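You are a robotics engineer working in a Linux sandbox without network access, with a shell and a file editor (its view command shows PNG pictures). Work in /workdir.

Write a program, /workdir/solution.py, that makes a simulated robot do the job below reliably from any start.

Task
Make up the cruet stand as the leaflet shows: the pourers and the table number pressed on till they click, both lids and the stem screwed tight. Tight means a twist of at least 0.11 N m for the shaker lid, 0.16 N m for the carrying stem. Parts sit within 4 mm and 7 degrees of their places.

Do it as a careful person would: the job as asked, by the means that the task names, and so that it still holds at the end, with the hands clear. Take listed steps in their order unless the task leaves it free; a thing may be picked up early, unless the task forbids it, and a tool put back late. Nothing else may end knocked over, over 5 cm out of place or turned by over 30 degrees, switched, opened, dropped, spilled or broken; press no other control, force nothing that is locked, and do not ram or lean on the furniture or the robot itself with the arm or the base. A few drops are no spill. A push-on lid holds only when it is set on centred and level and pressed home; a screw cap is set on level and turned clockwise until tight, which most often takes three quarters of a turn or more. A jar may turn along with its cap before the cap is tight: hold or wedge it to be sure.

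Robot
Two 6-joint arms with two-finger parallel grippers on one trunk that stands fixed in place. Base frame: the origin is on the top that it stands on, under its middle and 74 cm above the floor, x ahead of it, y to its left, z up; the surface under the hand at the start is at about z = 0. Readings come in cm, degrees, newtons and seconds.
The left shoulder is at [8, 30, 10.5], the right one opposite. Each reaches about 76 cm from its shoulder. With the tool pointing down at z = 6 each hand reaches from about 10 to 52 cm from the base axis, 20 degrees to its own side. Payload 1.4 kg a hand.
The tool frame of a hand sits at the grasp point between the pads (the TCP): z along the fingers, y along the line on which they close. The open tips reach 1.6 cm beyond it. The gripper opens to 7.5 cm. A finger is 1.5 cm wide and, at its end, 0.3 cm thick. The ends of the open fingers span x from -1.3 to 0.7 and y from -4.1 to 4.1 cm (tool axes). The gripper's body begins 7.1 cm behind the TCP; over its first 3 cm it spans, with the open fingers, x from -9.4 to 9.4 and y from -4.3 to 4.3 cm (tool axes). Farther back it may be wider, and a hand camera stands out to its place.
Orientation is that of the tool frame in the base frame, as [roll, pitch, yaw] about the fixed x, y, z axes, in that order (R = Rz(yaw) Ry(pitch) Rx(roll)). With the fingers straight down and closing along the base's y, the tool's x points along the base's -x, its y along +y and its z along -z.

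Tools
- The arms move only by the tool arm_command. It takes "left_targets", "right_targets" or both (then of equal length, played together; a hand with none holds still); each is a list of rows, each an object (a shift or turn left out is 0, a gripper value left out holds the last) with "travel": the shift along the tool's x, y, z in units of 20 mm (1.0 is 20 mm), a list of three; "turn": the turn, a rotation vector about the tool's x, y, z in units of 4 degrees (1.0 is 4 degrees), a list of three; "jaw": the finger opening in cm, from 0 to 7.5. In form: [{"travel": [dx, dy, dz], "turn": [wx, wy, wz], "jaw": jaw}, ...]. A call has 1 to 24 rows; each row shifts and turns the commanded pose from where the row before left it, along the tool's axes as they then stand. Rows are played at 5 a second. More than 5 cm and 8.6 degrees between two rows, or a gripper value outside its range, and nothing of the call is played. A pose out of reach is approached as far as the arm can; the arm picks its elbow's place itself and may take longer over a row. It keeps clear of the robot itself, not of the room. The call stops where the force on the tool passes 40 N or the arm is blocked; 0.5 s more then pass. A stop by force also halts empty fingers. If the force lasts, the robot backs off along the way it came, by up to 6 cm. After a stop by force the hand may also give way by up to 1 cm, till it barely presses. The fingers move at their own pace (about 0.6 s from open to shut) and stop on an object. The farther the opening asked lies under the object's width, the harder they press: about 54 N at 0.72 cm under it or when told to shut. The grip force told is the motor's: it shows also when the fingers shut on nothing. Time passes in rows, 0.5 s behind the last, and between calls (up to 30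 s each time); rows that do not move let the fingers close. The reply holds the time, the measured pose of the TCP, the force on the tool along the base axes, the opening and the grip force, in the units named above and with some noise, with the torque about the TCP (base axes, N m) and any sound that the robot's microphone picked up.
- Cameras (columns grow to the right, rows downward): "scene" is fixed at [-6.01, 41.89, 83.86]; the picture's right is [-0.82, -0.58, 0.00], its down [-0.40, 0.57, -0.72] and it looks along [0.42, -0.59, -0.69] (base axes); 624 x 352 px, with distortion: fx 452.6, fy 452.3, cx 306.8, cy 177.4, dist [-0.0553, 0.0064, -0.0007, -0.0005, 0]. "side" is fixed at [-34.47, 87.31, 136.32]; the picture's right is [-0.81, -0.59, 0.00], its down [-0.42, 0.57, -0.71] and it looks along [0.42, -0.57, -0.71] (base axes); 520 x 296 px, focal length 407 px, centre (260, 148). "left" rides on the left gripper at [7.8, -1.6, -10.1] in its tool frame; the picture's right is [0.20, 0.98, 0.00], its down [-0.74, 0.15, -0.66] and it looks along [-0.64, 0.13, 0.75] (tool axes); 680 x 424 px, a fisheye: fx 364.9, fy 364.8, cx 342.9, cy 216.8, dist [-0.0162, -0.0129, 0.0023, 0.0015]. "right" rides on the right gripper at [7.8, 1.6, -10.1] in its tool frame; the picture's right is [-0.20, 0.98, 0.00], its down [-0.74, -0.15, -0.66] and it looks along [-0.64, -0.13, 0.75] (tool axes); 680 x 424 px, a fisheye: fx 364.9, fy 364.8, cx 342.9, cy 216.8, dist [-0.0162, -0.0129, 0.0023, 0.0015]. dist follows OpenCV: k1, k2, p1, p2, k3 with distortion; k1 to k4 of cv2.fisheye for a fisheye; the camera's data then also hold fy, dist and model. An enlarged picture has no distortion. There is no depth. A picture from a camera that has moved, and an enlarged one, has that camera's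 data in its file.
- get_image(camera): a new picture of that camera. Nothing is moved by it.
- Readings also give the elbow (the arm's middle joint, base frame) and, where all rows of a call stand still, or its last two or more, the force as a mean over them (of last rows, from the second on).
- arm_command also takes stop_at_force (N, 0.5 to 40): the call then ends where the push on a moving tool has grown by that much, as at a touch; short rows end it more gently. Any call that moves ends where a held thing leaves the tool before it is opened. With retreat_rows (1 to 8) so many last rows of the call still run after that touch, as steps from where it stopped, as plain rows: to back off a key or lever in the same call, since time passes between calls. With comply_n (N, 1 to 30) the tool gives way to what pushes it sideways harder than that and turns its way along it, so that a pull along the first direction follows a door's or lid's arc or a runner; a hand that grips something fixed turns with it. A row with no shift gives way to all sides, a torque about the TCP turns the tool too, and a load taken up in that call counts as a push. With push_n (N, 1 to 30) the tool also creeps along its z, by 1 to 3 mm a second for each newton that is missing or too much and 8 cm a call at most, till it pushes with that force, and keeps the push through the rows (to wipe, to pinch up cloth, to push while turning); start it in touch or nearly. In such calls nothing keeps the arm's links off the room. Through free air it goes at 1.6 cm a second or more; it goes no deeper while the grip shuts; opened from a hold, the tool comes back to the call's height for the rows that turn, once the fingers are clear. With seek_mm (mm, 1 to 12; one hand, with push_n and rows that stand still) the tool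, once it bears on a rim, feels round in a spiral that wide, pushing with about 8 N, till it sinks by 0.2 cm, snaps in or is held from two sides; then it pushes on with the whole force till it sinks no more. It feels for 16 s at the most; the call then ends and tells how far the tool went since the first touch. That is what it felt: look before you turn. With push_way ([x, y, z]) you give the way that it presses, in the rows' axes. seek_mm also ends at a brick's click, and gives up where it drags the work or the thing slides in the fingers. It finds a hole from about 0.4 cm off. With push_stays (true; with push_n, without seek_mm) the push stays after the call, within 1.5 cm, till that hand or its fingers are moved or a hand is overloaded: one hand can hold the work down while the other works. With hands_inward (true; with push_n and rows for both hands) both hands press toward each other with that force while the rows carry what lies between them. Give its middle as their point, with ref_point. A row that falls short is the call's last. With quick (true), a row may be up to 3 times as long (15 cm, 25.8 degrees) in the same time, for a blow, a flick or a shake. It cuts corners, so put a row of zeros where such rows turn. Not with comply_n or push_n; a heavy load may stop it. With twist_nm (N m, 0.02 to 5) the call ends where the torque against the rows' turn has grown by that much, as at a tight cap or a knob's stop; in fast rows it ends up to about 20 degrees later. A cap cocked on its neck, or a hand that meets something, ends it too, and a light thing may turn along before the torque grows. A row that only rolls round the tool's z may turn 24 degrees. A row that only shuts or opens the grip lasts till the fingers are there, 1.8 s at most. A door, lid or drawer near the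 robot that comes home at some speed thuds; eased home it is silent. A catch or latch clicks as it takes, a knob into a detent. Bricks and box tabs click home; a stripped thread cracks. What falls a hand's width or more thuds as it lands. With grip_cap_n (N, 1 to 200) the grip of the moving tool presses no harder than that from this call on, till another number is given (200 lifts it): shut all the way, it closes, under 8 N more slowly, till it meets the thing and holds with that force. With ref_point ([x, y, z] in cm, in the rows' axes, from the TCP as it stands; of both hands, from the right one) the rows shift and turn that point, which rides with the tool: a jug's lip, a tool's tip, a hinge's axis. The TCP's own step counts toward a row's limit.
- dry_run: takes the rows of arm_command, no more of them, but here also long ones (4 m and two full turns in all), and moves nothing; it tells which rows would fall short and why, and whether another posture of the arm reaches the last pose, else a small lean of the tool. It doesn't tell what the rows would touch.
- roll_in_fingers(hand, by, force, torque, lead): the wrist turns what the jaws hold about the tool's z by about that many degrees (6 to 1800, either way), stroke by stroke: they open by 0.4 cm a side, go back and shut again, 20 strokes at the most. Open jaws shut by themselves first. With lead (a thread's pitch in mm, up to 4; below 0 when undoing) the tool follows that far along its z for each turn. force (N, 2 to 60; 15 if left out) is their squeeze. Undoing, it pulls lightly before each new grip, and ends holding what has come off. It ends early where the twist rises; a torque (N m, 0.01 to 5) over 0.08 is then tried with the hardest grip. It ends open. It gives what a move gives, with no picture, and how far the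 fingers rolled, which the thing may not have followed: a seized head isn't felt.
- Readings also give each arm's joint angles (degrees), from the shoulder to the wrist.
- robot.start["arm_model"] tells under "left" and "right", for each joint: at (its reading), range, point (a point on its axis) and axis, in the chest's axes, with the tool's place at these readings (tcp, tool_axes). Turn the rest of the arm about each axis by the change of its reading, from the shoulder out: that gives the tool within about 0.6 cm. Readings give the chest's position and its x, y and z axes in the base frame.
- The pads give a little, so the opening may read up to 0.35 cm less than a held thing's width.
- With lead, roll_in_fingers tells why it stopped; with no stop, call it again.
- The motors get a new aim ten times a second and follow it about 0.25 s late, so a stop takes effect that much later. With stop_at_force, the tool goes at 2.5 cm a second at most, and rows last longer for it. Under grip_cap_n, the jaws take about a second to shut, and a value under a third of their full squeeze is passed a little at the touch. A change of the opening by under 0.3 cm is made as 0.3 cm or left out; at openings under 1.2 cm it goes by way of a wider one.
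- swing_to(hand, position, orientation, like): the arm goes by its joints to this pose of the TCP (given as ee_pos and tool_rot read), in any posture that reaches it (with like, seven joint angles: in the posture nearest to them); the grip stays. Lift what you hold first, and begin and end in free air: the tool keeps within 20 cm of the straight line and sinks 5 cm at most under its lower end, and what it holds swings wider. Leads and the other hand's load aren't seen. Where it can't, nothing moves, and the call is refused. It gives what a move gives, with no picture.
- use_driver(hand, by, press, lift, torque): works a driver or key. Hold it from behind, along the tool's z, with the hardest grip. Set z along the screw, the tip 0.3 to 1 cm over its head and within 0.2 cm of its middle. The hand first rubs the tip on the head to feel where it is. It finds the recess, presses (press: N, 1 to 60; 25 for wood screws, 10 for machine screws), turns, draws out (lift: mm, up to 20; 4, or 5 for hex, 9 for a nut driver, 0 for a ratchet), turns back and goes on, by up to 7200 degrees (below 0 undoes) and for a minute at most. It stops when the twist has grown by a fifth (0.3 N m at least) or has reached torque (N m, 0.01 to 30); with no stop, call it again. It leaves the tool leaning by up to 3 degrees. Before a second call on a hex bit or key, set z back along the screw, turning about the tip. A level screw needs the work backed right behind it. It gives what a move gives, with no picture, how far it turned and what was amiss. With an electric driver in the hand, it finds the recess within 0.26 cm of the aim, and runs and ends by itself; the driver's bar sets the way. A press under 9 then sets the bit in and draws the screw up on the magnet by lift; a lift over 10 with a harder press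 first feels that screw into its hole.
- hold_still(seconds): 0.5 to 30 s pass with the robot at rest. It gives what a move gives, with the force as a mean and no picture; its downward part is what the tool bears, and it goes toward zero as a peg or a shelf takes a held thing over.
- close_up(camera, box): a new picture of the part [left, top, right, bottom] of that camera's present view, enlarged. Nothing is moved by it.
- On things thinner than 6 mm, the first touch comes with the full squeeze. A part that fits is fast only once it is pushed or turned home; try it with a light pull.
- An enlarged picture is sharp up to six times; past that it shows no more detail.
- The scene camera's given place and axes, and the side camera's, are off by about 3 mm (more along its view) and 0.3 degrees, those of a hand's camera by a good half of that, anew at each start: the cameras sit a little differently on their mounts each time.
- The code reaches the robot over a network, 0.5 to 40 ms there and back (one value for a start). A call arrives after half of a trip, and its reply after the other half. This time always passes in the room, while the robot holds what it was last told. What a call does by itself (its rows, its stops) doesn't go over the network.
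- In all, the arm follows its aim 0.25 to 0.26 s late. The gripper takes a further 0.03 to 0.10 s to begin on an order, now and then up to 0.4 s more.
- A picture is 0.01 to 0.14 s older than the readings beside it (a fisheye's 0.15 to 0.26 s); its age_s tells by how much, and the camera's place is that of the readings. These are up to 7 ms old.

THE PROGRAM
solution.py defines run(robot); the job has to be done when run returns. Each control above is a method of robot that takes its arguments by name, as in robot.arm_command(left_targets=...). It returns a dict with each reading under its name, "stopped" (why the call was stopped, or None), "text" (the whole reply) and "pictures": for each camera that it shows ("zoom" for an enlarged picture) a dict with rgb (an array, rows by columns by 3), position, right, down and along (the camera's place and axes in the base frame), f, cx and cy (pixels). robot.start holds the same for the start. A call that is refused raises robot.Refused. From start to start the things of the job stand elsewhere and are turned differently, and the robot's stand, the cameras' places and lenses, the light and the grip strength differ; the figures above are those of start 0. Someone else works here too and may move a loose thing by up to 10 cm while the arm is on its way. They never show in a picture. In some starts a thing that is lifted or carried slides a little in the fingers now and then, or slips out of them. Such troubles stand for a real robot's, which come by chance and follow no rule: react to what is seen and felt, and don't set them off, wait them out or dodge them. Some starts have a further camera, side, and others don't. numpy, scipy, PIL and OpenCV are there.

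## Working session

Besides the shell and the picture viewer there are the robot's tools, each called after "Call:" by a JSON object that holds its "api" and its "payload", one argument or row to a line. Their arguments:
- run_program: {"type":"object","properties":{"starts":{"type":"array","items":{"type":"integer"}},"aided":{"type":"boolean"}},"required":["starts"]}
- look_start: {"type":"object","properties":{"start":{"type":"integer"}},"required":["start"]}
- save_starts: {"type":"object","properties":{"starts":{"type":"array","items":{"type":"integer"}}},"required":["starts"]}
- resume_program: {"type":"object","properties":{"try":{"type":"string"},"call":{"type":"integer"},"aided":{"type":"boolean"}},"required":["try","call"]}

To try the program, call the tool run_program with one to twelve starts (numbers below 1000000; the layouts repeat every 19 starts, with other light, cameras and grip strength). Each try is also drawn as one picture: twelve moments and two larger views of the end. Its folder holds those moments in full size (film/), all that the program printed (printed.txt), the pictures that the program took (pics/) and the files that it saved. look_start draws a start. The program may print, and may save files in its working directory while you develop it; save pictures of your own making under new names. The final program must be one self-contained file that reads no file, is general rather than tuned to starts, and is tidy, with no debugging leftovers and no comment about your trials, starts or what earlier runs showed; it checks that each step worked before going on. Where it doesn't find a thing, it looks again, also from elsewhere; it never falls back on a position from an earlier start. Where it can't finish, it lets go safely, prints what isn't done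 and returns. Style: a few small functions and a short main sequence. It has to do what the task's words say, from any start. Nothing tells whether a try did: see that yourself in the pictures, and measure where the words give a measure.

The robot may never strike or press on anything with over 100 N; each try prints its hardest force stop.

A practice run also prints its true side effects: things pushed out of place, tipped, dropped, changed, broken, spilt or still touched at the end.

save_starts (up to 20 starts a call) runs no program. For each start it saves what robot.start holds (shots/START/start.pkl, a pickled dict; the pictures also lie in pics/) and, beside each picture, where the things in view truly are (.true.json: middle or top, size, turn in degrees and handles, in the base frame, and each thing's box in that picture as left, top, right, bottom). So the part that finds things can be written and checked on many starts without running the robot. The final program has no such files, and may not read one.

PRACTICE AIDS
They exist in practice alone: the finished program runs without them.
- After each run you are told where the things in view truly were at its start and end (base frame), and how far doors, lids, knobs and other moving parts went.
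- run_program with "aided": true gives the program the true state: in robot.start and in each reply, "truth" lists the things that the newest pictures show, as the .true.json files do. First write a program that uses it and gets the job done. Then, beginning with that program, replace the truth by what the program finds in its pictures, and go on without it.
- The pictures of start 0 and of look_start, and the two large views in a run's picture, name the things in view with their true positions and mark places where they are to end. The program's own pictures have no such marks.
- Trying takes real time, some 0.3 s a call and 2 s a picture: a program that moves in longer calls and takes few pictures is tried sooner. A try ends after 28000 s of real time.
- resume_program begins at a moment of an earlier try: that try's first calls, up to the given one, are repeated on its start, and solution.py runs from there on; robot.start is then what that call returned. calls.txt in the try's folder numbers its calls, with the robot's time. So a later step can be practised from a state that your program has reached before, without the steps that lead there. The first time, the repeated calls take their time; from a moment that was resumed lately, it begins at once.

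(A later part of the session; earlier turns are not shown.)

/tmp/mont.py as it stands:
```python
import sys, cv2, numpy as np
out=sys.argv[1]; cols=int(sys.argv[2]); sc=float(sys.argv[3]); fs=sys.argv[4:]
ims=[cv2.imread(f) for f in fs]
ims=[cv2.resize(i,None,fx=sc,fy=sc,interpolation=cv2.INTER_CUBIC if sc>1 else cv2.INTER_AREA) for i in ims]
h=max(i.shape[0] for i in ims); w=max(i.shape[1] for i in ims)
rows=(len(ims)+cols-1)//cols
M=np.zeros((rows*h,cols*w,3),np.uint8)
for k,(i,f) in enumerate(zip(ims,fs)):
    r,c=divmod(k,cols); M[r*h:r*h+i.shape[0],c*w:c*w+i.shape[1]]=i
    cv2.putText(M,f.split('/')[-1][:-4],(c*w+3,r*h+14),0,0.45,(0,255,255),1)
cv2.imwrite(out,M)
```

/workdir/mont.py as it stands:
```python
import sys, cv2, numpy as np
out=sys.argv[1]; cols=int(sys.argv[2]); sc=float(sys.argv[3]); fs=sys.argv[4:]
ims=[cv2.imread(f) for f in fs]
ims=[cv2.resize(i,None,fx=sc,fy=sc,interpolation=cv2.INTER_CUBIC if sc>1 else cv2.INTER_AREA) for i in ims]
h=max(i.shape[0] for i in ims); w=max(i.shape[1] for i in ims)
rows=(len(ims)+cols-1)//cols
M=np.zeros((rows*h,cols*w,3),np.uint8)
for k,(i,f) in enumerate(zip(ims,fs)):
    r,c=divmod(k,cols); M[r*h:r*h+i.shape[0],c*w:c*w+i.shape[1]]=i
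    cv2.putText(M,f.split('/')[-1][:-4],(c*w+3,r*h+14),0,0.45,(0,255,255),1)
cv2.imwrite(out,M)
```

```bash
cd /workdir/runs/015_start40; grep -v '\] look\|  call\|turned\|gripped stem\|align\|hover' log.txt | cut -c1-150 | head -120
```

```text
[5|5] located stand 0.38/0.11 [-0.94 -0.35  0.  ] tilt 0/0 yaw 1 -90.0
[16|26] located first tray 0.73/0.65 [-0.53 -0.31 -0.  ] tilt 0/0 yaw -2 -91.0
[16|26] located second tray 0.65/0.31 [-0.47 -0.27  0.  ] tilt 0/0 yaw 4 -86.0
[16|26] located leaflet 0.39/0.38 [ 53.43 -33.04   0.06] yaw -6 None
[16|26] located oil cruet 0.65/0.27 [-0.26 -0.17  0.  ] tilt 0/0 yaw 0 -86.0
[16|26] located vinegar cruet 0.52/0.19 [-0.19 -0.12  0.  ] tilt 0/0 yaw 0 -86.0
[16|26] located toothpick holder 0.62/0.17 [-0.44 -0.1  -0.  ] tilt 0/0 yaw 0 -86.0
[16|26] located table number 0.71/0.14 [-0.54 -0.29 -0.1 ] tilt 106/105 axis -84 6.0
[16|26] located pepper shaker 0.63/0.43 [-0.66 -0.26  0.  ] tilt 0/0 yaw 0 -91.0
[16|26] located stem 0.58/0.24 [-0.76 -0.29 -0.05] tilt 0/0 yaw 0 -91.0
[16|26] located first pourer 0.62/0.60 [-0.41 -0.1  -0.1 ] tilt 0/0 yaw 0 -86.0
[16|26] located second pourer 0.60/0.28 [-0.33 -0.07 -0.1 ] tilt 0/0 yaw 0 -86.0
[16|26] located salt shaker 0.62/0.32 [-0.73 -0.24  0.  ] tilt 0/0 yaw 0 -42.0
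[16|26] located first lid 0.44/0.42 [-0.48 -0.   -0.05] tilt 0/0 yaw 0 -91.0
[16|26] located second lid 0.42/0.33 [-0.26 -0.72 -0.05] tilt 0/0 yaw 0 -91.0
[22|64] located table number 0.66/0.00 [-0.36 -0.09 -0.04] tilt 105/105 axis -85 6.0
[25|64]   confirm table number 0.89 [-0.35 -0.2  -0.05] tilt 104/105
[25|64] PLAN table number 21.1 right -95 0  [-0.   -0.97 -0.26] [ 20.   -15.71   1.55]
[29|74]   confirm table number 0.90 [-0.34 -0.18 -0.05] tilt 104/105
[37|86]   gripped table number 4.29 52.8 [-0.24 -0.2  -0.06] tilt 104/105
[43|99]   down table number 0.17 [-0.13  0.28  0.18] tilt 105/104 [1.1, 0.3, 3.6]
[48|104]   ## done [-0.3, 0.4, -0.4] [0.0, 0.01, 0.0] z 7.08 6.09 [20.2, -18.4, 0.9] -1 105 | [-0.44 -0.06 -0.02] tilt 105/105
[50|104]   confirm table number 0.89 [-0.44 -0.06 -0.02] tilt 105/105
[53|104] located second pourer 0.30/0.18 [-1.33  0.48 -0.9 ] tilt 90/0 axis 147 -86.0
[62|117] located second pourer 0.33/0.23 [-14.46   4.82  -2.17] tilt 86/0 axis -99 -86.0
[62|117] PLAN stem 4.3 right 35 120 stand [0. 0. 1.] [3.   0.   1.45]
[66|129]   confirm stem 0.79 [-0.36 -0.33 -0.02] tilt 0/0
[81|151]   confirm stand 0.74 [-0.19 -0.18 -0.06] tilt 1/0
[85|154]   confirm stem 0.65 [-0.04 -0.21  0.01] tilt 1/2
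[103|171]   down stem 0.38 [-0.06 -0.26 -0.11] tilt 0/0 [1.1, 0.6, 1.3]
[215|377]   ## done [0.8, 0.1, 0.0] [-0.01, -0.01, -0.02] z 17.42 4.53 [41.1, -22.5, 8.6] -26 0 | [38.1, -22.5, 1.3] -90 0 | [-0.08 -0.23 -0.03] tilt 
[215|377] PLAN oil cruet 3.6 left 45 0 stand [0. 0. 1.] [3.  6.2 0.9]
[220|383]   confirm oil cruet 0.54 [ 0.12 -0.31 -0.05] tilt 1/0
[226|393]   gripped oil cruet 4.68 53.1 [ 0.13 -0.3  -0.06] tilt 0/0
[236|412]   confirm stand 0.67 [-0.23 -0.26 -0.06] tilt 1/0
[240|416]   confirm oil cruet 0.43 [-0.02 -0.22  0.02] tilt 1/1
[250|428]   down oil cruet 0.46 [-0.07 -0.31  0.18] tilt 1/0 [0.3, -1.0, -0.8]
[256|433]   ## done [1.0, -1.0, 0.5] [-0.05, -0.01, 0.03] z 12.25 6.48 [41.0, -16.3, 6.2] -98 0 | [38.1, -22.5, 1.3] -90 0 | [-0.09 -0.33 -0.06] tilt 
[259|433]   confirm oil cruet 0.63 [-0.09 -0.33 -0.05] tilt 1/0
[259|433] PLAN vinegar cruet 4.3 right -25 0 stand [0. 0. 1.] [ 3.  -6.2  0.9]
[266|453]   confirm vinegar cruet 0.61 [ 0.05 -0.34 -0.08] tilt 0/0
[276|467]   gripped vinegar cruet 4.68 53.7 [ 0.15 -0.39 -0.09] tilt 1/0
[286|485]   confirm stand 0.63 [-0.23 -0.29 -0.04] tilt 1/0
[290|488]   confirm vinegar cruet 0.52 [-0.17 -0.32  0.05] tilt 0/1
[296|496]   down vinegar cruet 0.06 [-0.23 -0.35 -0.  ] tilt 0/1 [0.7, 0.2, 2.3]
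[302|501]   ## done [0.0, -0.4, -1.1] [-0.05, -0.01, 0.03] z 11.95 6.48 [41.1, -28.7, 6.2] -118 0 | [38.1, -22.5, 1.3] -90 0 | [-0.1  -0.38  0.03] til
[305|501]   confirm vinegar cruet 0.50 [-0.04 -0.36  0.02] tilt 1/0
[305|501] PLAN first pourer 2.8 right 25 0 oil cruet [0. 0. 1.] [0.   0.   9.15]
[312|521]   confirm first pourer 0.85 [-0.   -0.24 -0.13] tilt 0/0
[320|534]   gripped first pourer 2.28 52.4 [-0.14 -0.14 -0.14] tilt 0/0
[328|544]   confirm oil cruet 0.63 [-0.06 -0.37 -0.02] tilt 1/0
[332|548]   confirm first pourer 0.74 [ 0.09 -0.37 -0.09] tilt 1/2
[350|566]   down first pourer 0.22 [-0.02 -0.25 -0.14] tilt 1/2 [-0.8, 0.2, 2.7]
[351|567]   ## pushed 8 [-0.1, 1.0, 5.8] [0.0, -0.05, -0.01] z 13.20 2.34 [41.0, -16.4, 13.1] -118 1 | [41.0, -16.3, 6.2] -98 0 | [-0.02 -0.25 -0.04] 
[352|569]   ## pushed 12 [0.9, 0.7, 12.1] [-0.04, -0.04, 0.0] z 13.09 2.34 [41.0, -16.4, 13.1] -118 1 | [41.0, -16.3, 6.2] -98 0 | [-0.02 -0.25 -0.04]
[353|570]   ## pushed 16 [-0.7, -0.3, 14.0] [-0.01, -0.09, 0.01] z 13.01 2.34 [41.0, -16.4, 13.1] -118 1 | [41.0, -16.3, 6.2] -98 0 | [-0.02 -0.25 -0.
[354|572]   ## pushed 20 [-0.6, 1.2, 19.4] [0.03, -0.23, 0.06] z 12.85 2.34 [41.0, -16.4, 13.0] -118 0 | [41.0, -16.3, 6.2] -98 0 | [-0.02 -0.25  0.06
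[360|576]   ## done [0.4, 0.4, -0.4] [0.03, -0.01, 0.0] z 17.71 4.23 [41.0, -16.3, 13.0] -118 0 | [41.0, -16.3, 6.2] -98 0 | [ 0.05 -0.39 -0.06] tilt 
[365|582] located second pourer 0.31/0.28 [-13.55   6.67   0.4 ] tilt 0/0 yaw 0 -83.0
[374|597] located second pourer 0.47/0.26 [ 0.23 -0.24 -0.1 ] tilt 0/0 yaw 0 -83.0
[377|597]   confirm second pourer 0.68 [ 0.32 -0.14 -0.11] tilt 0/0
[377|597] PLAN second pourer 3.2 right 25 0 vinegar cruet [0. 0. 1.] [0.   0.   9.15]
[382|608]   confirm second pourer 0.70 [ 0.34 -0.08 -0.13] tilt 0/0
[390|620]   gripped second pourer 2.28 52.9 [ 0.29  0.05 -0.07] tilt 0/0
[399|635]   confirm vinegar cruet 0.84 [-0.1  -0.43  0.01] tilt 0/0
[403|638]   confirm second pourer 0.41 [ 0.48 -0.43  0.07] tilt 1/20
[413|650]   down second pourer 0.70 [ 0.51 -0.3   0.04] tilt 2/20 [0.2, 0.0, 3.4]
[414|651]   ## pushed 8 [1.3, 0.7, 7.5] [0.01, 0.1, 0.04] z 13.35 2.34 [40.4, -28.8, 13.5] -147 20 | [41.1, -28.7, 6.2] -118 0 | [ 0.61 -0.3   0.04] t
[415|653]   ## pushed 12 [1.8, -0.9, 12.2] [0.02, 0.08, 0.12] z 13.28 2.34 [40.4, -28.8, 13.4] -147 21 | [41.1, -28.8, 6.2] -118 0 | [ 0.61 -0.3   0.1
[416|654]   ## pushed 16 [-0.2, -1.5, 15.5] [0.0, 0.02, 0.1] z 13.18 2.34 [40.3, -28.8, 13.4] -146 21 | [41.1, -28.8, 6.2] -119 0 | [ 0.71 -0.3   0.14
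[417|656]   ## pushed 20 [0.4, -0.3, 19.1] [-0.02, 0.13, 0.05] z 13.09 2.34 [40.3, -28.8, 13.4] -146 21 | [41.1, -28.8, 6.2] -119 0 | [ 0.71 -0.3   0.
[418|657]   ## pushed 24 [0.6, -0.6, 21.4] [0.02, 0.07, 0.06] z 12.66 2.34 [40.3, -28.8, 13.4] -146 21 | [41.1, -28.8, 6.2] -120 0 | [ 0.71 -0.3   0.1
[421|662] TROUBLE the second pourer did not click
[424|662] located toothpick holder 0.01/0.00 [ 5.77 10.2   2.1 ] tilt 0/90 yaw 0 -3.0
[433|677] located toothpick holder 0.42/0.05 [-0.06  1.97  0.38] tilt 87/90 axis 89 -3.0
[433|677] PLAN second pourer 2.5 right 25 0 vinegar cruet [0. 0. 1.] [0.   0.   9.15]
[438|686]   confirm second pourer 0.52 [ 0.3  -0.38 -0.1 ] tilt 5/21
[444|696]   gripped second pourer 2.34 52.6 [ 0.2  -0.18 -0.19] tilt 5/21
[445|697]   ## pushed 8 [0.3, 0.3, 8.7] [-0.03, 0.08, 0.02] z 13.84 2.34 [40.3, -28.9, 13.4] -146 21 | [41.1, -28.8, 6.2] -120 0 | [ 0.3  -0.28 -0.09]
[446|699]   ## pushed 12 [0.7, 0.4, 13.5] [-0.03, 0.06, -0.01] z 13.76 2.34 [40.4, -28.9, 13.4] -146 21 | [41.1, -28.8, 6.2] -120 0 | [ 0.2  -0.28 -0.
[447|700]   ## pushed 16 [-0.6, 0.7, 15.2] [-0.06, 0.01, 0.02] z 13.62 2.34 [40.4, -28.9, 13.4] -146 20 | [41.1, -28.8, 6.2] -120 0 | [ 0.2  -0.28 -0.
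[448|702]   ## pushed 20 [1.2, 0.7, 18.0] [-0.04, 0.02, 0.04] z 13.26 2.34 [40.4, -28.9, 13.4] -147 20 | [41.1, -28.8, 6.2] -120 0 | [ 0.2  -0.28 -0.0
[449|703]   ## pushed 24 [0.4, 0.8, 22.8] [-0.05, -0.01, 0.06] z 12.91 2.34 [40.4, -28.9, 13.4] -147 18 | [41.1, -28.8, 6.2] -120 0 | [ 0.2  -0.28 -0.
[452|708] TROUBLE the second pourer did not click
[452|708] PLAN second pourer 2.5 right 25 0 vinegar cruet [0. 0. 1.] [0.   0.   9.15]
[456|710]   confirm second pourer 0.56 [ 0.14 -0.29 -0.08] tilt 6/16
[464|722]   gripped second pourer 2.34 52.8 [ 0.12 -0.29 -0.07] tilt 7/16
[465|723]   ## pushed 8 [0.1, 0.2, 7.3] [-0.03, 0.04, 0.02] z 13.67 2.34 [40.5, -28.9, 13.4] -148 16 | [41.1, -28.8, 6.2] -121 0 | [ 0.12 -0.29 -0.07]
[466|725]   ## pushed 12 [0.3, 0.5, 11.5] [-0.06, 0.02, 0.01] z 13.56 2.34 [40.5, -28.8, 13.4] -148 15 | [41.1, -28.8, 6.2] -121 0 | [ 0.12 -0.39 -0.0
[467|726]   ## pushed 16 [-1.8, 0.9, 16.2] [-0.07, -0.06, 0.09] z 13.36 2.34 [40.6, -28.8, 13.3] -149 14 | [41.1, -28.8, 6.2] -121 0 | [ 0.02 -0.39  0
[468|728]   ## pushed 20 [1.8, -0.9, 17.9] [0.2, -0.03, 0.03] z 12.77 2.31 [41.0, -28.7, 13.0] -155 1 | [41.0, -28.8, 6.2] -123 1 | [-0.38 -0.49  0.33
[474|732]   ## done [1.2, 1.2, 0.9] [-0.02, 0.0, -0.06] z 17.10 4.2 [41.1, -28.8, 13.0] -155 0 | [41.1, -28.8, 6.2] -123 0 | [-0.2  -0.37 -0.03] tilt 
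[474|732] PLAN salt shaker 2.5 right 40 0 stand [0. 0. 1.] [-3.8  6.2  0.9]
[479|740]   confirm salt shaker 0.73 [-0.34 -0.34 -0.04] tilt 0/0
[485|748]   gripped salt shaker 3.69 52.7 [-0.24 -0.23 -0.05] tilt 0/0
[493|761]   confirm stand 0.67 [-0.09 -0.33 -0.01] tilt 0/0
[497|765]   confirm salt shaker 0.80 [ 0.06 -0.34 -0.01] tilt 0/1
[511|780]   down salt shaker -0.11 [-0.03 -0.24 -0.08] tilt 1/0 [-0.3, 0.0, 2.7]
[517|784]   ## done [0.1, 0.0, -0.9] [0.01, -0.04, 0.03] z 9.90 5.49 [34.3, -16.4, 3.9] -18 0 | [38.1, -22.5, 1.3] -90 0 | [ 0.01 -0.3  -0.02] tilt 0/
[520|784]   confirm salt shaker 0.70 [ 0.02 -0.31 -0.02] tilt 1/0
[520|784] PLAN pepper shaker 2.6 right 40 0 stand [0. 0. 1.] [-3.8 -6.2  0.9]
[526|796]   confirm pepper shaker 0.64 [-0.4  -0.4  -0.07] tilt 0/0
[532|804]   gripped pepper shaker 3.69 53.4 [-0.29 -0.26 -0.07] tilt 0/0
[540|813]   confirm stand 0.65 [-0.11 -0.33  0.01] tilt 0/0
[544|817]   confirm pepper shaker 0.67 [-0.1  -0.37  0.02] tilt 1/0
[562|835]   down pepper shaker -0.08 [-0.08 -0.34 -0.06] tilt 1/0 [-1.6, -0.4, 3.7]
[568|840]   ## done [0.8, -0.4, -0.7] [0.0, 0.02, 0.01] z 9.64 5.49 [34.3, -28.8, 3.9] -28 0 | [38.1, -22.5, 1.3] -90 0 | [-0.08 -0.39 -0.06] tilt 1/0
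[571|840]   confirm pepper shaker 0.78 [-0.07 -0.38 -0.06] tilt 1/0
[571|840] PLAN first lid 16.5 right -5 60 salt shaker [0. 0. 1.] [0.   0.   4.95]
[576|849]   confirm first lid 0.51 [-0.41 -0.31 -0.04] tilt 0/0
[582|858]   gripped first lid 3.63 52.8 [-0.39 -0.38 -0.03] tilt 0/0
[594|882]   confirm salt shaker 0.70 [ 0.   -0.31 -0.04] tilt 1/0
[598|886]   confirm first lid 0.76 [ 0.02 -0.31  0.01] tilt 1/1
[608|897]   down first lid 0.36 [-0.08 -0.25 -0.06] tilt 1/0 [-2.9, -1.4, 3.3]
[616|910]   gripped first lid 3.63 53.2 [ 0.1  -0.21 -0.11] tilt 0/1
[624|922]   gripped first lid 3.69 53.0 [ 0.14 -0.27  0.05] tilt 0/1
[632|934]   gripped first lid 3.63 53.4 [ 0.13 -0.27  0.16] tilt 0/1
[640|947]   gripped first lid 3.63 53.3 [ 0.03 -0.36  0.15] tilt 1/0
[648|959]   gripped first lid 3.66 52.6 [ 0.13 -0.25  0.09] tilt 1/0
[656|971]   gripped first lid 3.66 53.1 [ 0.12 -0.35  0.17] tilt 1/0
```

View /workdir/runs/015_start40/film.png

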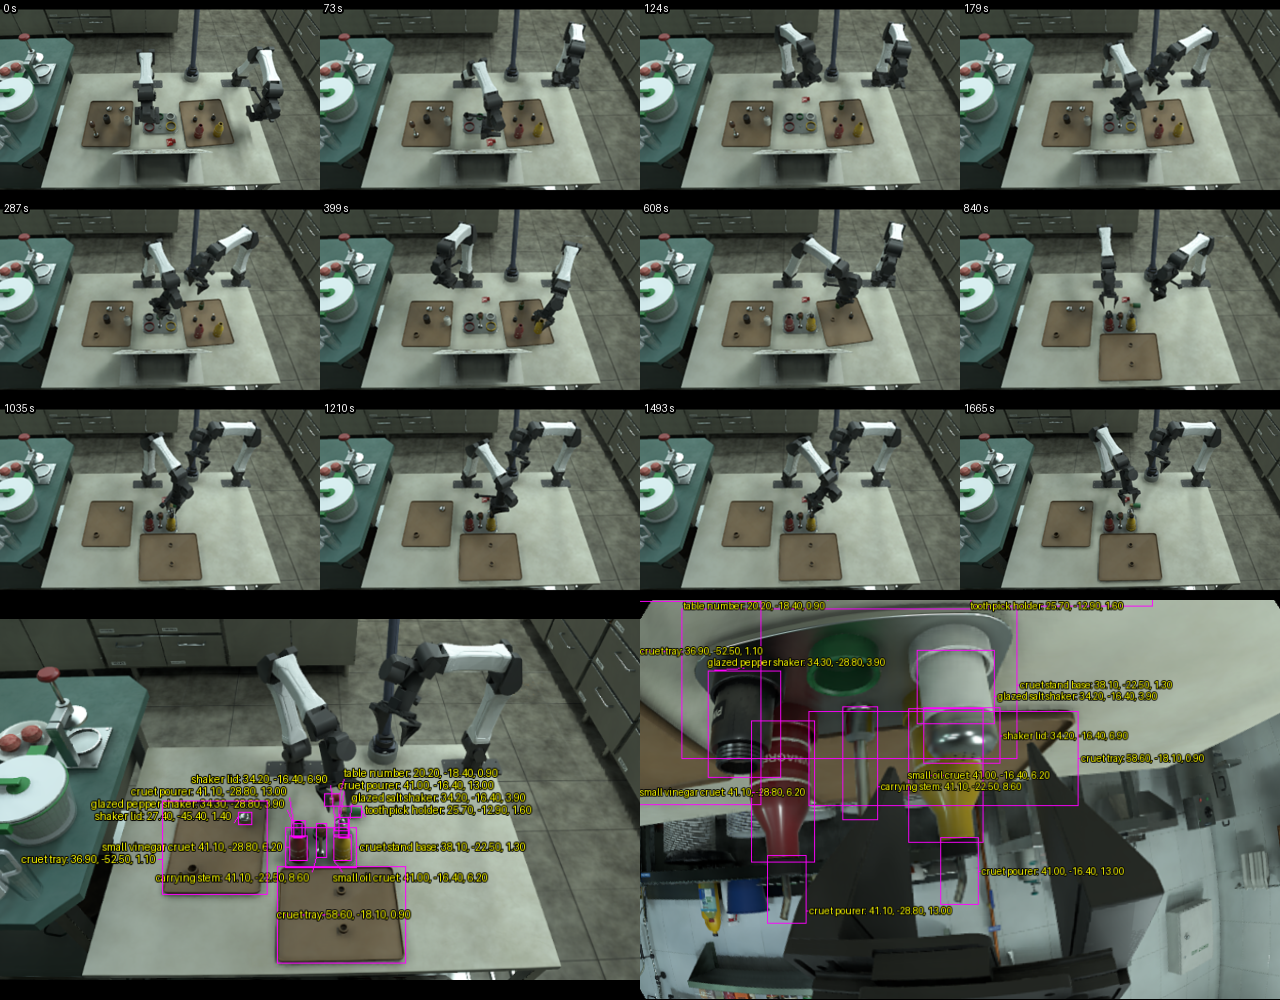

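```bash
cd /workdir/runs/015_start40; grep '\] look' log.txt | awk -F'[][|]' '$2<64' | cut -c1-260; grep -n "STOP\|stopped" log.txt | cut -c1-220 | head
```

```text
[3|0] look 1 scene |u|=1.0 f:0.71/22 f:0.17/4 f:0.05/4
[3|0] look 2 scene |u|=0.0 f:0.16/4 f:0.06/4
[3|0] look 3 scene |u|=0.9 f:0.64/28 f:0.14/6
[7|18] look 4 left |u|=2.2 stand:0.50/172 f:0.82/66 f:0.61/66
[9|21] look 5 left |u|=2.9 stand:0.44/140 f:0.66/68 f:0.70/67
[11|23] look 6 right |u|=1.8 stand:0.59/425 f:0.77/66 f:0.74/66
[13|26] look 7 right |u|=2.2 stand:0.62/169 f:0.59/67 f:0.79/68
[16|26] look 8 scene |u|=1.9 stand:0.66/320 f:0.68/18
[16|26] look 9 scene |u|=1.1 stand:0.70/318 f:0.69/17
[16|26] look 10 scene |u|=1.2 stand:0.70/322 f:0.43/7 f:0.60/16
[20|64] look 11 left |u|=4.1 stand:0.48/140 first_tray:0.93/17 second_tray:0.89/107 leaflet:0.38/31 oil_cruet:0.56/33 vinegar_cruet:0.57/32 toothpick_holder:0.39/37 first_pourer:0.79/20 second_pourer:0.77/24 f:0.66/68 f:0.69/67 f:0.73/15 f:0.69/27
[21|64] look 12 right |u|=3.9 stand:0.46/287 second_tray:0.80/76 leaflet:0.32/31 vinegar_cruet:0.60/4 toothpick_holder:0.47/28 second_pourer:0.12/21 f:0.78/67 f:0.70/68
[22|64] look 13 scene |u|=3.5 stand:0.68/123 first_tray:0.81/90 second_tray:0.79/116 leaflet:0.43/59 oil_cruet:0.64/47 vinegar_cruet:0.62/35 toothpick_holder:0.65/21 pepper_shaker:0.69/34 stem:0.74/5 first_pourer:0.87/15 second_pourer:0.88/15 salt_shaker:0.74/
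[23|64] look 14 right |u|=2.3 stand:0.47/291 second_tray:0.80/74 leaflet:0.31/31 vinegar_cruet:0.56/4 toothpick_holder:0.47/28 second_pourer:0.12/20 table_number:0.89/55 f:0.79/67 f:0.72/68
[24|64] look 15 left |u|=5.1 stand:0.37/100 second_tray:0.90/19 leaflet:0.29/33 vinegar_cruet:0.36/41 first_pourer:0.65/33 table_number:0.65/75 f:0.33/12 f:0.66/27 f:0.27/41
[25|64] look 16 scene |u|=3.3 stand:0.53/84 second_tray:0.31/30 leaflet:0.42/34 vinegar_cruet:0.54/26 table_number:0.63/57 f:0.39/67
[27|74] look 17 right |u|=2.9 stand:0.47/297 second_tray:0.81/76 leaflet:0.33/30 vinegar_cruet:0.57/3 toothpick_holder:0.47/29 first_pourer:0.73/16 second_pourer:0.59/18 table_number:0.90/55 f:0.82/67 f:0.69/68
[28|74] look 18 left |u|=3.8 stand:0.38/99 second_tray:0.92/19 leaflet:0.25/33 vinegar_cruet:0.39/40 first_pourer:0.64/31 table_number:0.66/76 f:0.37/12 f:0.54/32 f:0.37/47
[29|74] look 19 scene |u|=2.2 stand:0.49/78 second_tray:0.28/28 leaflet:0.48/35 vinegar_cruet:0.53/26 table_number:0.65/58 f:0.51/68
[31|76] look 20 right |u|=2.7 stand:0.46/249 second_tray:0.75/105 leaflet:0.20/28 vinegar_cruet:0.44/17 toothpick_holder:0.44/29 table_number:0.88/58 f:0.65/66 f:0.67/66
[33|79] look 21 right |u|=3.5 stand:0.47/217 second_tray:0.79/89 leaflet:0.16/21 vinegar_cruet:0.51/8 toothpick_holder:0.42/30 table_number:0.78/61 f:0.71/67 f:0.66/68
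[35|82] look 22 right |u|=2.6 stand:0.47/236 second_tray:0.80/90 leaflet:0.19/21 vinegar_cruet:0.60/10 toothpick_holder:0.44/29 table_number:0.85/61 f:0.72/67 f:0.70/68
[39|88] look 23 right |u|=3.3 stand:0.48/226 second_tray:0.81/86 leaflet:0.23/28 vinegar_cruet:0.45/9 toothpick_holder:0.47/29 first_pourer:0.67/26 table_number:0.57/60 f:0.76/52 f:0.62/53
[47|104] look 24 right |u|=3.4 stand:0.55/329 second_tray:0.87/79 leaflet:0.76/12 vinegar_cruet:0.51/44 toothpick_holder:0.59/6 table_number:0.89/59 f:0.77/67 f:0.80/68
[48|104] look 25 scene |u|=2.2 second_tray:0.57/24 table_number:0.71/48 f:0.59/65 f:0.06/7
[49|104] look 26 right |u|=2.7 stand:0.56/332 second_tray:0.87/79 leaflet:0.76/12 vinegar_cruet:0.54/44 toothpick_holder:0.46/6 table_number:0.89/59 f:0.78/67 f:0.81/68
[50|104] look 27 scene |u|=1.7 second_tray:0.57/24 table_number:0.68/50 f:0.57/65 f:0.16/7
[51|104] look 28 left |u|=3.7 stand:0.49/140 first_tray:0.89/20 second_tray:0.89/107 leaflet:0.35/57 oil_cruet:0.54/33 vinegar_cruet:0.52/31 toothpick_holder:0.37/37 first_pourer:0.70/21 f:0.66/68 f:0.69/67
[52|104] look 29 right |u|=2.6 stand:0.56/331 second_tray:0.87/79 leaflet:0.75/12 vinegar_cruet:0.53/44 toothpick_holder:0.53/5 table_number:0.89/59 f:0.76/67 f:0.81/66
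[53|104] look 30 scene |u|=2.2 stand:0.68/303 second_tray:0.71/176 leaflet:0.57/28 oil_cruet:0.62/52 vinegar_cruet:0.64/41 toothpick_holder:0.62/23 first_pourer:0.87/17 table_number:0.81/20 f:0.48/10 f:0.63/17 f:0.63/28
[55|109] look 31 left |u|=5.2 stand:0.51/117 first_tray:0.84/36 second_tray:0.81/116 leaflet:0.33/21 oil_cruet:0.57/60 vinegar_cruet:0.59/49 toothpick_holder:0.37/37 pepper_shaker:0.70/14 stem:0.46/28 first_pourer:0.79/9 salt_shaker:0.81/20 table_number:0.80/2
[57|111] look 32 left |u|=3.9 stand:0.51/85 second_tray:0.87/102 leaflet:0.44/61 oil_cruet:0.53/24 vinegar_cruet:0.62/51 toothpick_holder:0.45/36 first_pourer:0.77/22 f:0.78/68 f:0.65/67
[59|114] look 33 right |u|=3.8 stand:0.61/368 first_tray:0.83/20 second_tray:0.83/138 leaflet:0.48/91 oil_cruet:0.59/45 vinegar_cruet:0.55/7 toothpick_holder:0.39/33 first_pourer:0.77/21 f:0.78/67 f:0.67/68
[61|117] look 34 right |u|=3.8 stand:0.58/411 first_tray:0.88/65 second_tray:0.83/139 leaflet:0.32/100 oil_cruet:0.54/17 vinegar_cruet:0.45/24 toothpick_holder:0.44/33 pepper_shaker:0.85/7 first_pourer:0.77/22 salt_shaker:0.86/41 second_lid:0.51/11 f:0.13/9 f:
[62|117] look 35 scene |u|=2.2 stand:0.70/301 second_tray:0.70/176 leaflet:0.56/28 oil_cruet:0.62/52 vinegar_cruet:0.60/39 toothpick_holder:0.62/22 first_pourer:0.87/16 table_number:0.82/28 f:0.62/19 f:0.50/18 f:0.70/17 f:0.60/16
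146:[201|363]   call r {'twist_nm': 0.3} pos [41.11, -22.32, 13.19] F [-1.6, 0.1, -0.1] M [0.26, 0.12, 0.05] {'stopped': 'stopped in row 3 (right hand): the torque grew by the amount asked; the commanded pose is now the 
147:[201|363]   ## turned stopped in row 3 (right hand): the torque grew by the amount asked; the commanded pose is now the measured one [-1.6, 0.1, -0.1] [0.26, 0.12, 0.05] z 13.19 2.67 [41.1, -22.5, 8.6] -26 0 | [38.1,
150:[209|372]   call r {'twist_nm': 0.3} pos [41.21, -22.26, 13.29] F [-1.1, 0.9, -0.2] M [0.09, -0.17, -0.17] {'stopped': 'stopped in row 3 (right hand): the torque grew by the amount asked; the commanded pose is now th
151:[209|372]   ## turned stopped in row 3 (right hand): the torque grew by the amount asked; the commanded pose is now the measured one [-1.1, 0.9, -0.2] [0.09, -0.17, -0.17] z 13.29 2.61 [41.1, -22.5, 8.6] -26 0 | [38.
709:[1057|1660]   call r {} pos [34.26, -16.1, 8.12] F [0.2, -0.3, -0.9] M [0.04, -0.11, -0.02] {'stopped': 'stopped in row 5 (right hand): the arm was blocked; the commanded pose is now the measured one'}
```

```bash
cd /workdir/runs/015_start40; awk -F'[][|]' '($2>=312 && $2<=324) || ($2>=384 && $2<=404)' log.txt | cut -c1-230; sed -n '318,324p;388,394p' calls.txt | cut -c1-200
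```

```text
[312|521] look 125 scene |u|=2.2 stand:0.73/69 second_tray:0.26/19 oil_cruet:0.58/35 toothpick_holder:0.41/51 first_pourer:0.85/49 f:0.70/16 f:0.45/28
[312|521]   confirm first pourer 0.85 [-0.   -0.24 -0.13] tilt 0/0
[314|524] look 126 right |u|=3.2 stand:0.53/105 second_tray:0.74/97 leaflet:0.49/25 oil_cruet:0.72/44 toothpick_holder:0.43/51 first_pourer:0.78/47 second_pourer:0.02/5 f:0.85/63 f:0.73/63
[316|527] look 127 right |u|=3.1 stand:0.55/92 second_tray:0.80/91 leaflet:0.35/27 oil_cruet:0.65/34 toothpick_holder:0.43/53 first_pourer:0.78/50 f:0.86/63 f:0.74/63
[316|527]   hover first pourer [-0.03 -0.24 -0.13] tilt 0/0 miss [-0.09  0.04  0.18  0.22 -0.11  0.14] sd [0.32 0.34 0.14 0.04 0.03 0.03]
[318|530] look 128 right |u|=2.6 stand:0.52/95 second_tray:0.75/89 leaflet:0.33/25 oil_cruet:0.65/34 toothpick_holder:0.44/54 first_pourer:0.77/50 f:0.86/63 f:0.74/63
[318|530]   hover first pourer [-0.04 -0.24 -0.14] tilt 0/0 miss [ 0.26 -0.09  0.04  0.   -0.04  0.04] sd [0.31 0.33 0.14 0.04 0.03 0.03]
[320|534]   gripped first pourer 2.28 52.4 [-0.14 -0.14 -0.14] tilt 0/0
[322|536] look 129 right |u|=3.1 stand:0.55/92 second_tray:0.28/81 leaflet:0.46/25 oil_cruet:0.66/33 toothpick_holder:0.02/58 first_pourer:0.65/49 f:0.81/53 f:0.51/72
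[384|610] look 166 right |u|=3.2 second_tray:0.23/86 toothpick_holder:0.00/6 second_pourer:0.61/50 f:0.89/5 f:0.61/8 f:0.85/63 f:0.71/63
[386|613] look 167 right |u|=3.5 second_tray:0.33/83 toothpick_holder:0.01/4 second_pourer:0.64/55 f:0.85/63 f:0.69/63
[386|613]   hover second pourer [ 0.38 -0.05 -0.08] tilt 0/0 miss [ 0.25  0.71 -0.32  0.4  -0.3   0.11] sd [0.4  0.4  0.24 0.05 0.07 0.06]
[388|616] look 168 right |u|=3.5 second_tray:0.33/85 toothpick_holder:0.01/7 second_pourer:0.57/54 f:0.86/63 f:0.69/63
[388|616]   hover second pourer [ 0.39 -0.05 -0.07] tilt 0/0 miss [-0.09 -0.16 -0.45 -0.09  0.14  0.18] sd [0.38 0.36 0.25 0.05 0.07 0.06]
[390|620]   gripped second pourer 2.28 52.9 [ 0.29  0.05 -0.07] tilt 0/0
[392|622] look 169 right |u|=2.8 second_tray:0.00/79 toothpick_holder:0.01/7 second_pourer:0.34/52 f:0.84/53 f:0.55/71
[394|630]   call r {} pos [45.73, -25.83, 18.59] F [0.8, 0.7, 0.5] M [0.02, -0.03, -0.03] {'heard': 'thud'}
[396|635] look 170 left |u|=3.3 stand:0.49/146 first_tray:0.91/93 second_tray:0.00/43 leaflet:0.05/74 oil_cruet:0.62/35 vinegar_cruet:0.48/39 pepper_shaker:0.60/23 stem:0.55/70 first_pourer:0.72/27 salt_shaker:0.72/26 first_lid:0.
[397|635] look 171 right |u|=2.6 first_tray:0.78/38 second_tray:0.04/35 leaflet:0.08/88 vinegar_cruet:0.84/10 stem:0.62/40 first_pourer:0.74/20 second_pourer:0.20/49 f:0.40/52 f:0.31/72
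[398|635] look 172 left |u|=4.8 stand:0.59/33 first_tray:0.74/57 leaflet:0.01/19 oil_cruet:0.14/6 vinegar_cruet:0.45/91 stem:0.56/127 salt_shaker:0.68/32 second_pourer:0.14/36 f:0.76/4 f:0.63/25
[399|635] look 173 scene |u|=2.7 stand:0.66/178 first_tray:0.66/31 oil_cruet:0.40/20 vinegar_cruet:0.56/50 stem:0.64/96 first_pourer:0.78/47 salt_shaker:0.70/79 second_lid:0.41/18 second_pourer:0.59/36 f:0.54/52 f:0.53/52
[399|635]   confirm vinegar cruet 0.84 [-0.1  -0.43  0.01] tilt 0/0
[401|638] look 174 right |u|=2.7 stand:0.82/33 first_tray:0.87/67 second_tray:0.01/24 leaflet:0.11/67 oil_cruet:0.45/52 vinegar_cruet:0.36/77 pepper_shaker:0.78/17 stem:0.54/102 first_pourer:0.73/42 salt_shaker:0.81/32 second_pour
[402|638] look 175 left |u|=3.5 first_tray:0.77/55 leaflet:0.01/15 vinegar_cruet:0.41/92 stem:0.55/115 salt_shaker:0.68/36 second_pourer:0.21/36 f:0.67/28 f:0.42/58
[403|638] look 176 scene |u|=2.6 stand:0.70/204 first_tray:0.66/46 oil_cruet:0.60/22 vinegar_cruet:0.49/67 stem:0.64/125 first_pourer:0.81/50 salt_shaker:0.72/77 second_lid:0.43/20 table_number:0.59/23 second_pourer:0.41/37 f:0.54
[403|638]   confirm second pourer 0.41 [ 0.48 -0.43  0.07] tilt 1/20
318 529.8 s get_image
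319 532.0 s arm_command
320 533.8 s arm_command
321 535.7 s arm_command
322 535.8 s get_image
323 539.3 s arm_command
324 544.3 s arm_command
388 616.1 s get_image
389 618.3 s arm_command
390 619.6 s arm_command
391 621.6 s arm_command
392 621.6 s get_image
393 627.4 s arm_command
394 630.5 s arm_command
```

```bash
cd /workdir/runs/015_start40; python3 /workdir/mont.py /workdir/tmp/a.png 2 1 v128_right.jpg v129_right.jpg v168_right.jpg v169_right.jpg
```

```text
(no output)
```

View /workdir/tmp/a.png

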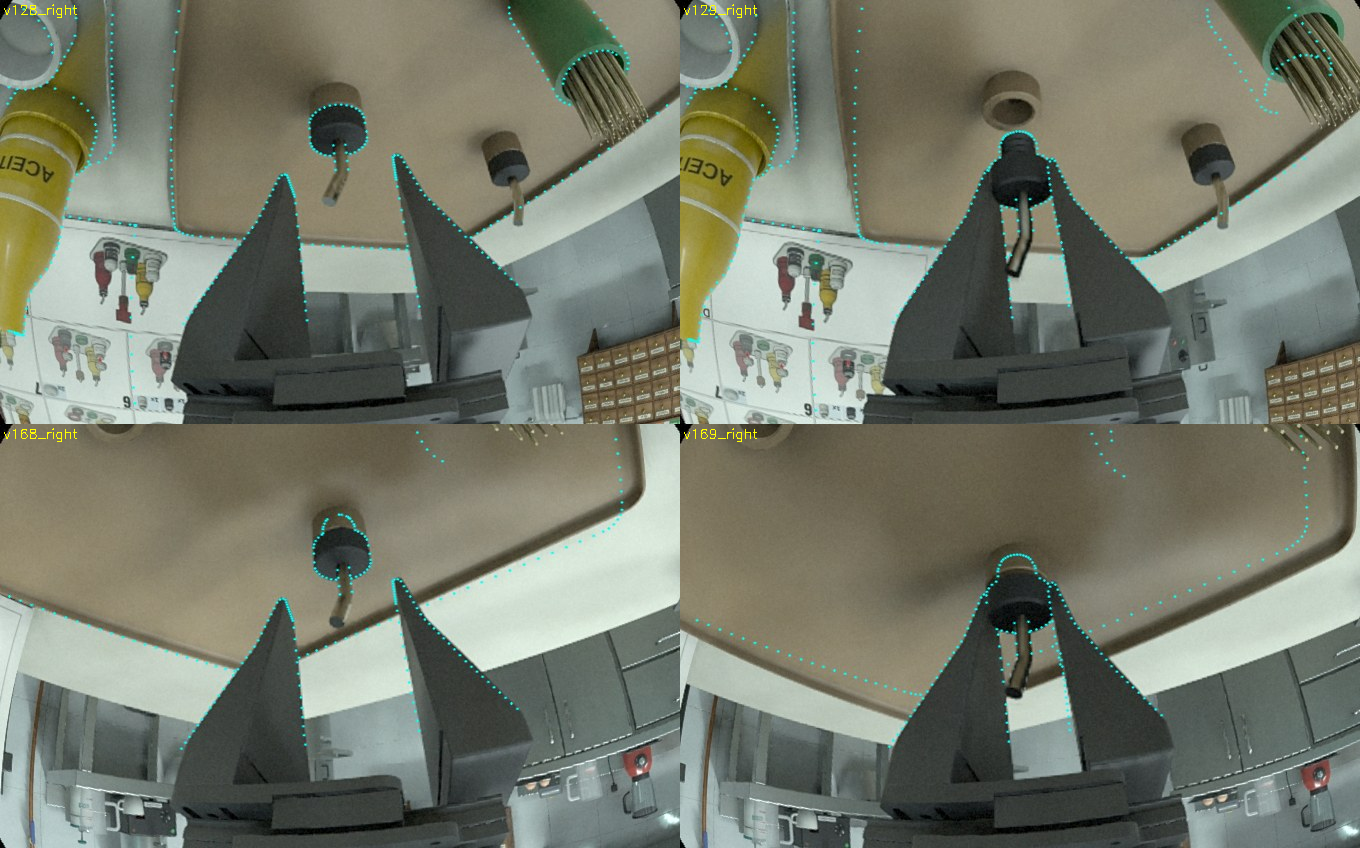

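```bash
cd /workdir/runs/015_start38; grep -v '\] look\|  call\|turned\|gripped stem\|align\|hover' log.txt | cut -c1-150 | grep -v "cruet \|confirm stand\|pushed"; grep thud log.txt | cut -c1-150
```

```text
[5|6] located stand 0.51/0.17 [-0.27  0.24  0.  ] tilt 0/0 yaw -2 -90.0
[16|28] located first tray 0.70/0.57 [0.61 0.09 0.  ] tilt 0/0 yaw -0 -90.0
[16|28] located second tray 0.57/0.37 [ 0.04  0.25 -0.  ] tilt 0/0 yaw 2 -88.0
[16|28] located leaflet 0.59/0.45 [ 55.64 -22.55   0.06] yaw 1 None
[16|28] located toothpick holder 0.55/0.18 [-0.61  0.18 -0.  ] tilt 0/0 yaw 0 -88.0
[16|28] located table number 0.53/0.15 [ 0.65 -0.01 -0.13] tilt 105/105 axis 15 104.0
[16|28] located pepper shaker 0.68/0.19 [0.53 0.11 0.  ] tilt 0/0 yaw 0 -90.0
[16|28] located stem 0.52/0.31 [ 0.58  0.19 -0.05] tilt 0/0 yaw 0 -90.0
[16|28] located first pourer 0.54/0.33 [-0.5   0.28 -0.1 ] tilt 0/0 yaw 0 -88.0
[16|28] located second pourer 0.35/0.33 [10.53 -6.17  1.1 ] tilt 0/90 yaw 0 49.0
[16|28] located salt shaker 0.64/0.33 [0.33 0.08 0.  ] tilt 0/0 yaw 0 -134.0
[16|28] located first lid 0.44/0.40 [ 0.42  0.06 -0.05] tilt 0/0 yaw 0 -90.0
[16|28] located second lid 0.40/0.30 [ 0.47  0.1  -0.05] tilt 0/0 yaw 0 -90.0
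[21|62] located table number 0.58/0.00 [ 0.59  0.07 -0.1 ] tilt 101/105 axis 14 104.0
[23|62]   confirm table number 0.68 [ 0.63 -0.04 -0.11] tilt 105/105
[23|62] PLAN table number 20.5 right 110 0  [-0.48  0.84 -0.26] [ 21.14 -23.98   1.55]
[26|72]   confirm table number 0.70 [ 0.65 -0.06 -0.11] tilt 105/105
[32|81]   gripped table number 4.3 53.9 [ 0.63  0.02 -0.12] tilt 105/104
[39|97]   down table number 0.05 [1.06 0.13 0.05] tilt 105/106 [-0.4, -0.3, 4.5]
[44|102]   ## done [0.7, 0.6, -0.2] [0.03, -0.04, 0.01] z 6.77 6.1 [18.8, -22.0, 0.9] -150 105 | [ 0.54 -0.16 -0.14] tilt 105/105
[46|102]   confirm table number 0.74 [ 0.53 -0.16 -0.13] tilt 105/105
[46|102] PLAN stem 4.4 right 40 120 stand [0. 0. 1.] [3.   0.   1.45]
[51|112]   confirm stem 0.81 [ 1.04  0.05 -0.06] tilt 0/0
[70|135]   confirm stem 0.59 [ 0.68  0.29 -0.03] tilt 1/1
[88|152]   down stem 1.21 [ 0.72  0.28 -0.11] tilt 1/1 [0.4, -0.9, 3.7]
[90|155] TROUBLE the stem did not go into its place
[98|158]   confirm stem 0.65 [0.67 0.33 0.05] tilt 2/1
[116|175]   down stem 0.43 [ 0.7   0.33 -0.08] tilt 0/0 [0.4, 0.5, 1.6]
[220|370]   ## done [-0.2, 0.1, -0.9] [0.01, -0.04, -0.02] z 16.49 4.5 [41.2, -22.5, 8.6] -33 0 | [38.2, -22.5, 1.3] -89 0 | [ 0.66  0.37 -0.01] tilt 
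[261|425]   ## done [0.5, -1.8, 0.5] [0.02, -0.02, 0.02] z 14.03 6.48 [41.0, -16.3, 6.2] -107 0 | [38.2, -22.5, 1.3] -89 0 | [ 0.26  0.5  -0.03] tilt 
[313|503]   ## done [0.0, 0.4, 0.1] [0.0, 0.01, 0.01] z 10.09 6.5 [41.4, -28.8, 6.2] -75 0 | [38.2, -22.5, 1.3] -89 0 | [ 0.72  0.59 -0.03] tilt 0/0
[323|522]   confirm first pourer 0.89 [-0.03  0.52 -0.21] tilt 1/0
[329|530]   gripped first pourer 2.24 53.8 [-0.02  0.52 -0.21] tilt 1/0
[341|546]   confirm first pourer 0.46 [0.77 0.54 0.02] tilt 2/8
[351|558]   down first pourer 0.36 [ 0.69  0.55 -0.12] tilt 1/6 [1.0, 1.5, 1.6]
[359|570] TROUBLE the first pourer did not click
[363|572]   confirm first pourer 0.77 [ 0.53  0.63 -0.21] tilt 2/0
[371|583]   gripped first pourer 2.38 53.8 [ 0.44  0.73 -0.22] tilt 2/0
[380|593]   ## done [0.6, 0.5, -0.6] [0.01, 0.02, 0.01] z 16.94 4.24 [41.0, -16.4, 13.0] -156 0 | [41.0, -16.4, 6.2] -107 0 | [ 0.46  0.67 -0.06] tilt
[380|593] TROUBLE no way to take the second pourer
[380|593] TROUBLE no way to take the second pourer
[380|593] TROUBLE no way to take the second pourer
[380|593] TROUBLE no way to take the second pourer
[380|593] TROUBLE no way to take the second pourer
[380|593] TROUBLE no way to take the second pourer
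[380|593] TROUBLE no way to take the second pourer
[380|593] TROUBLE no way to take the second pourer
```

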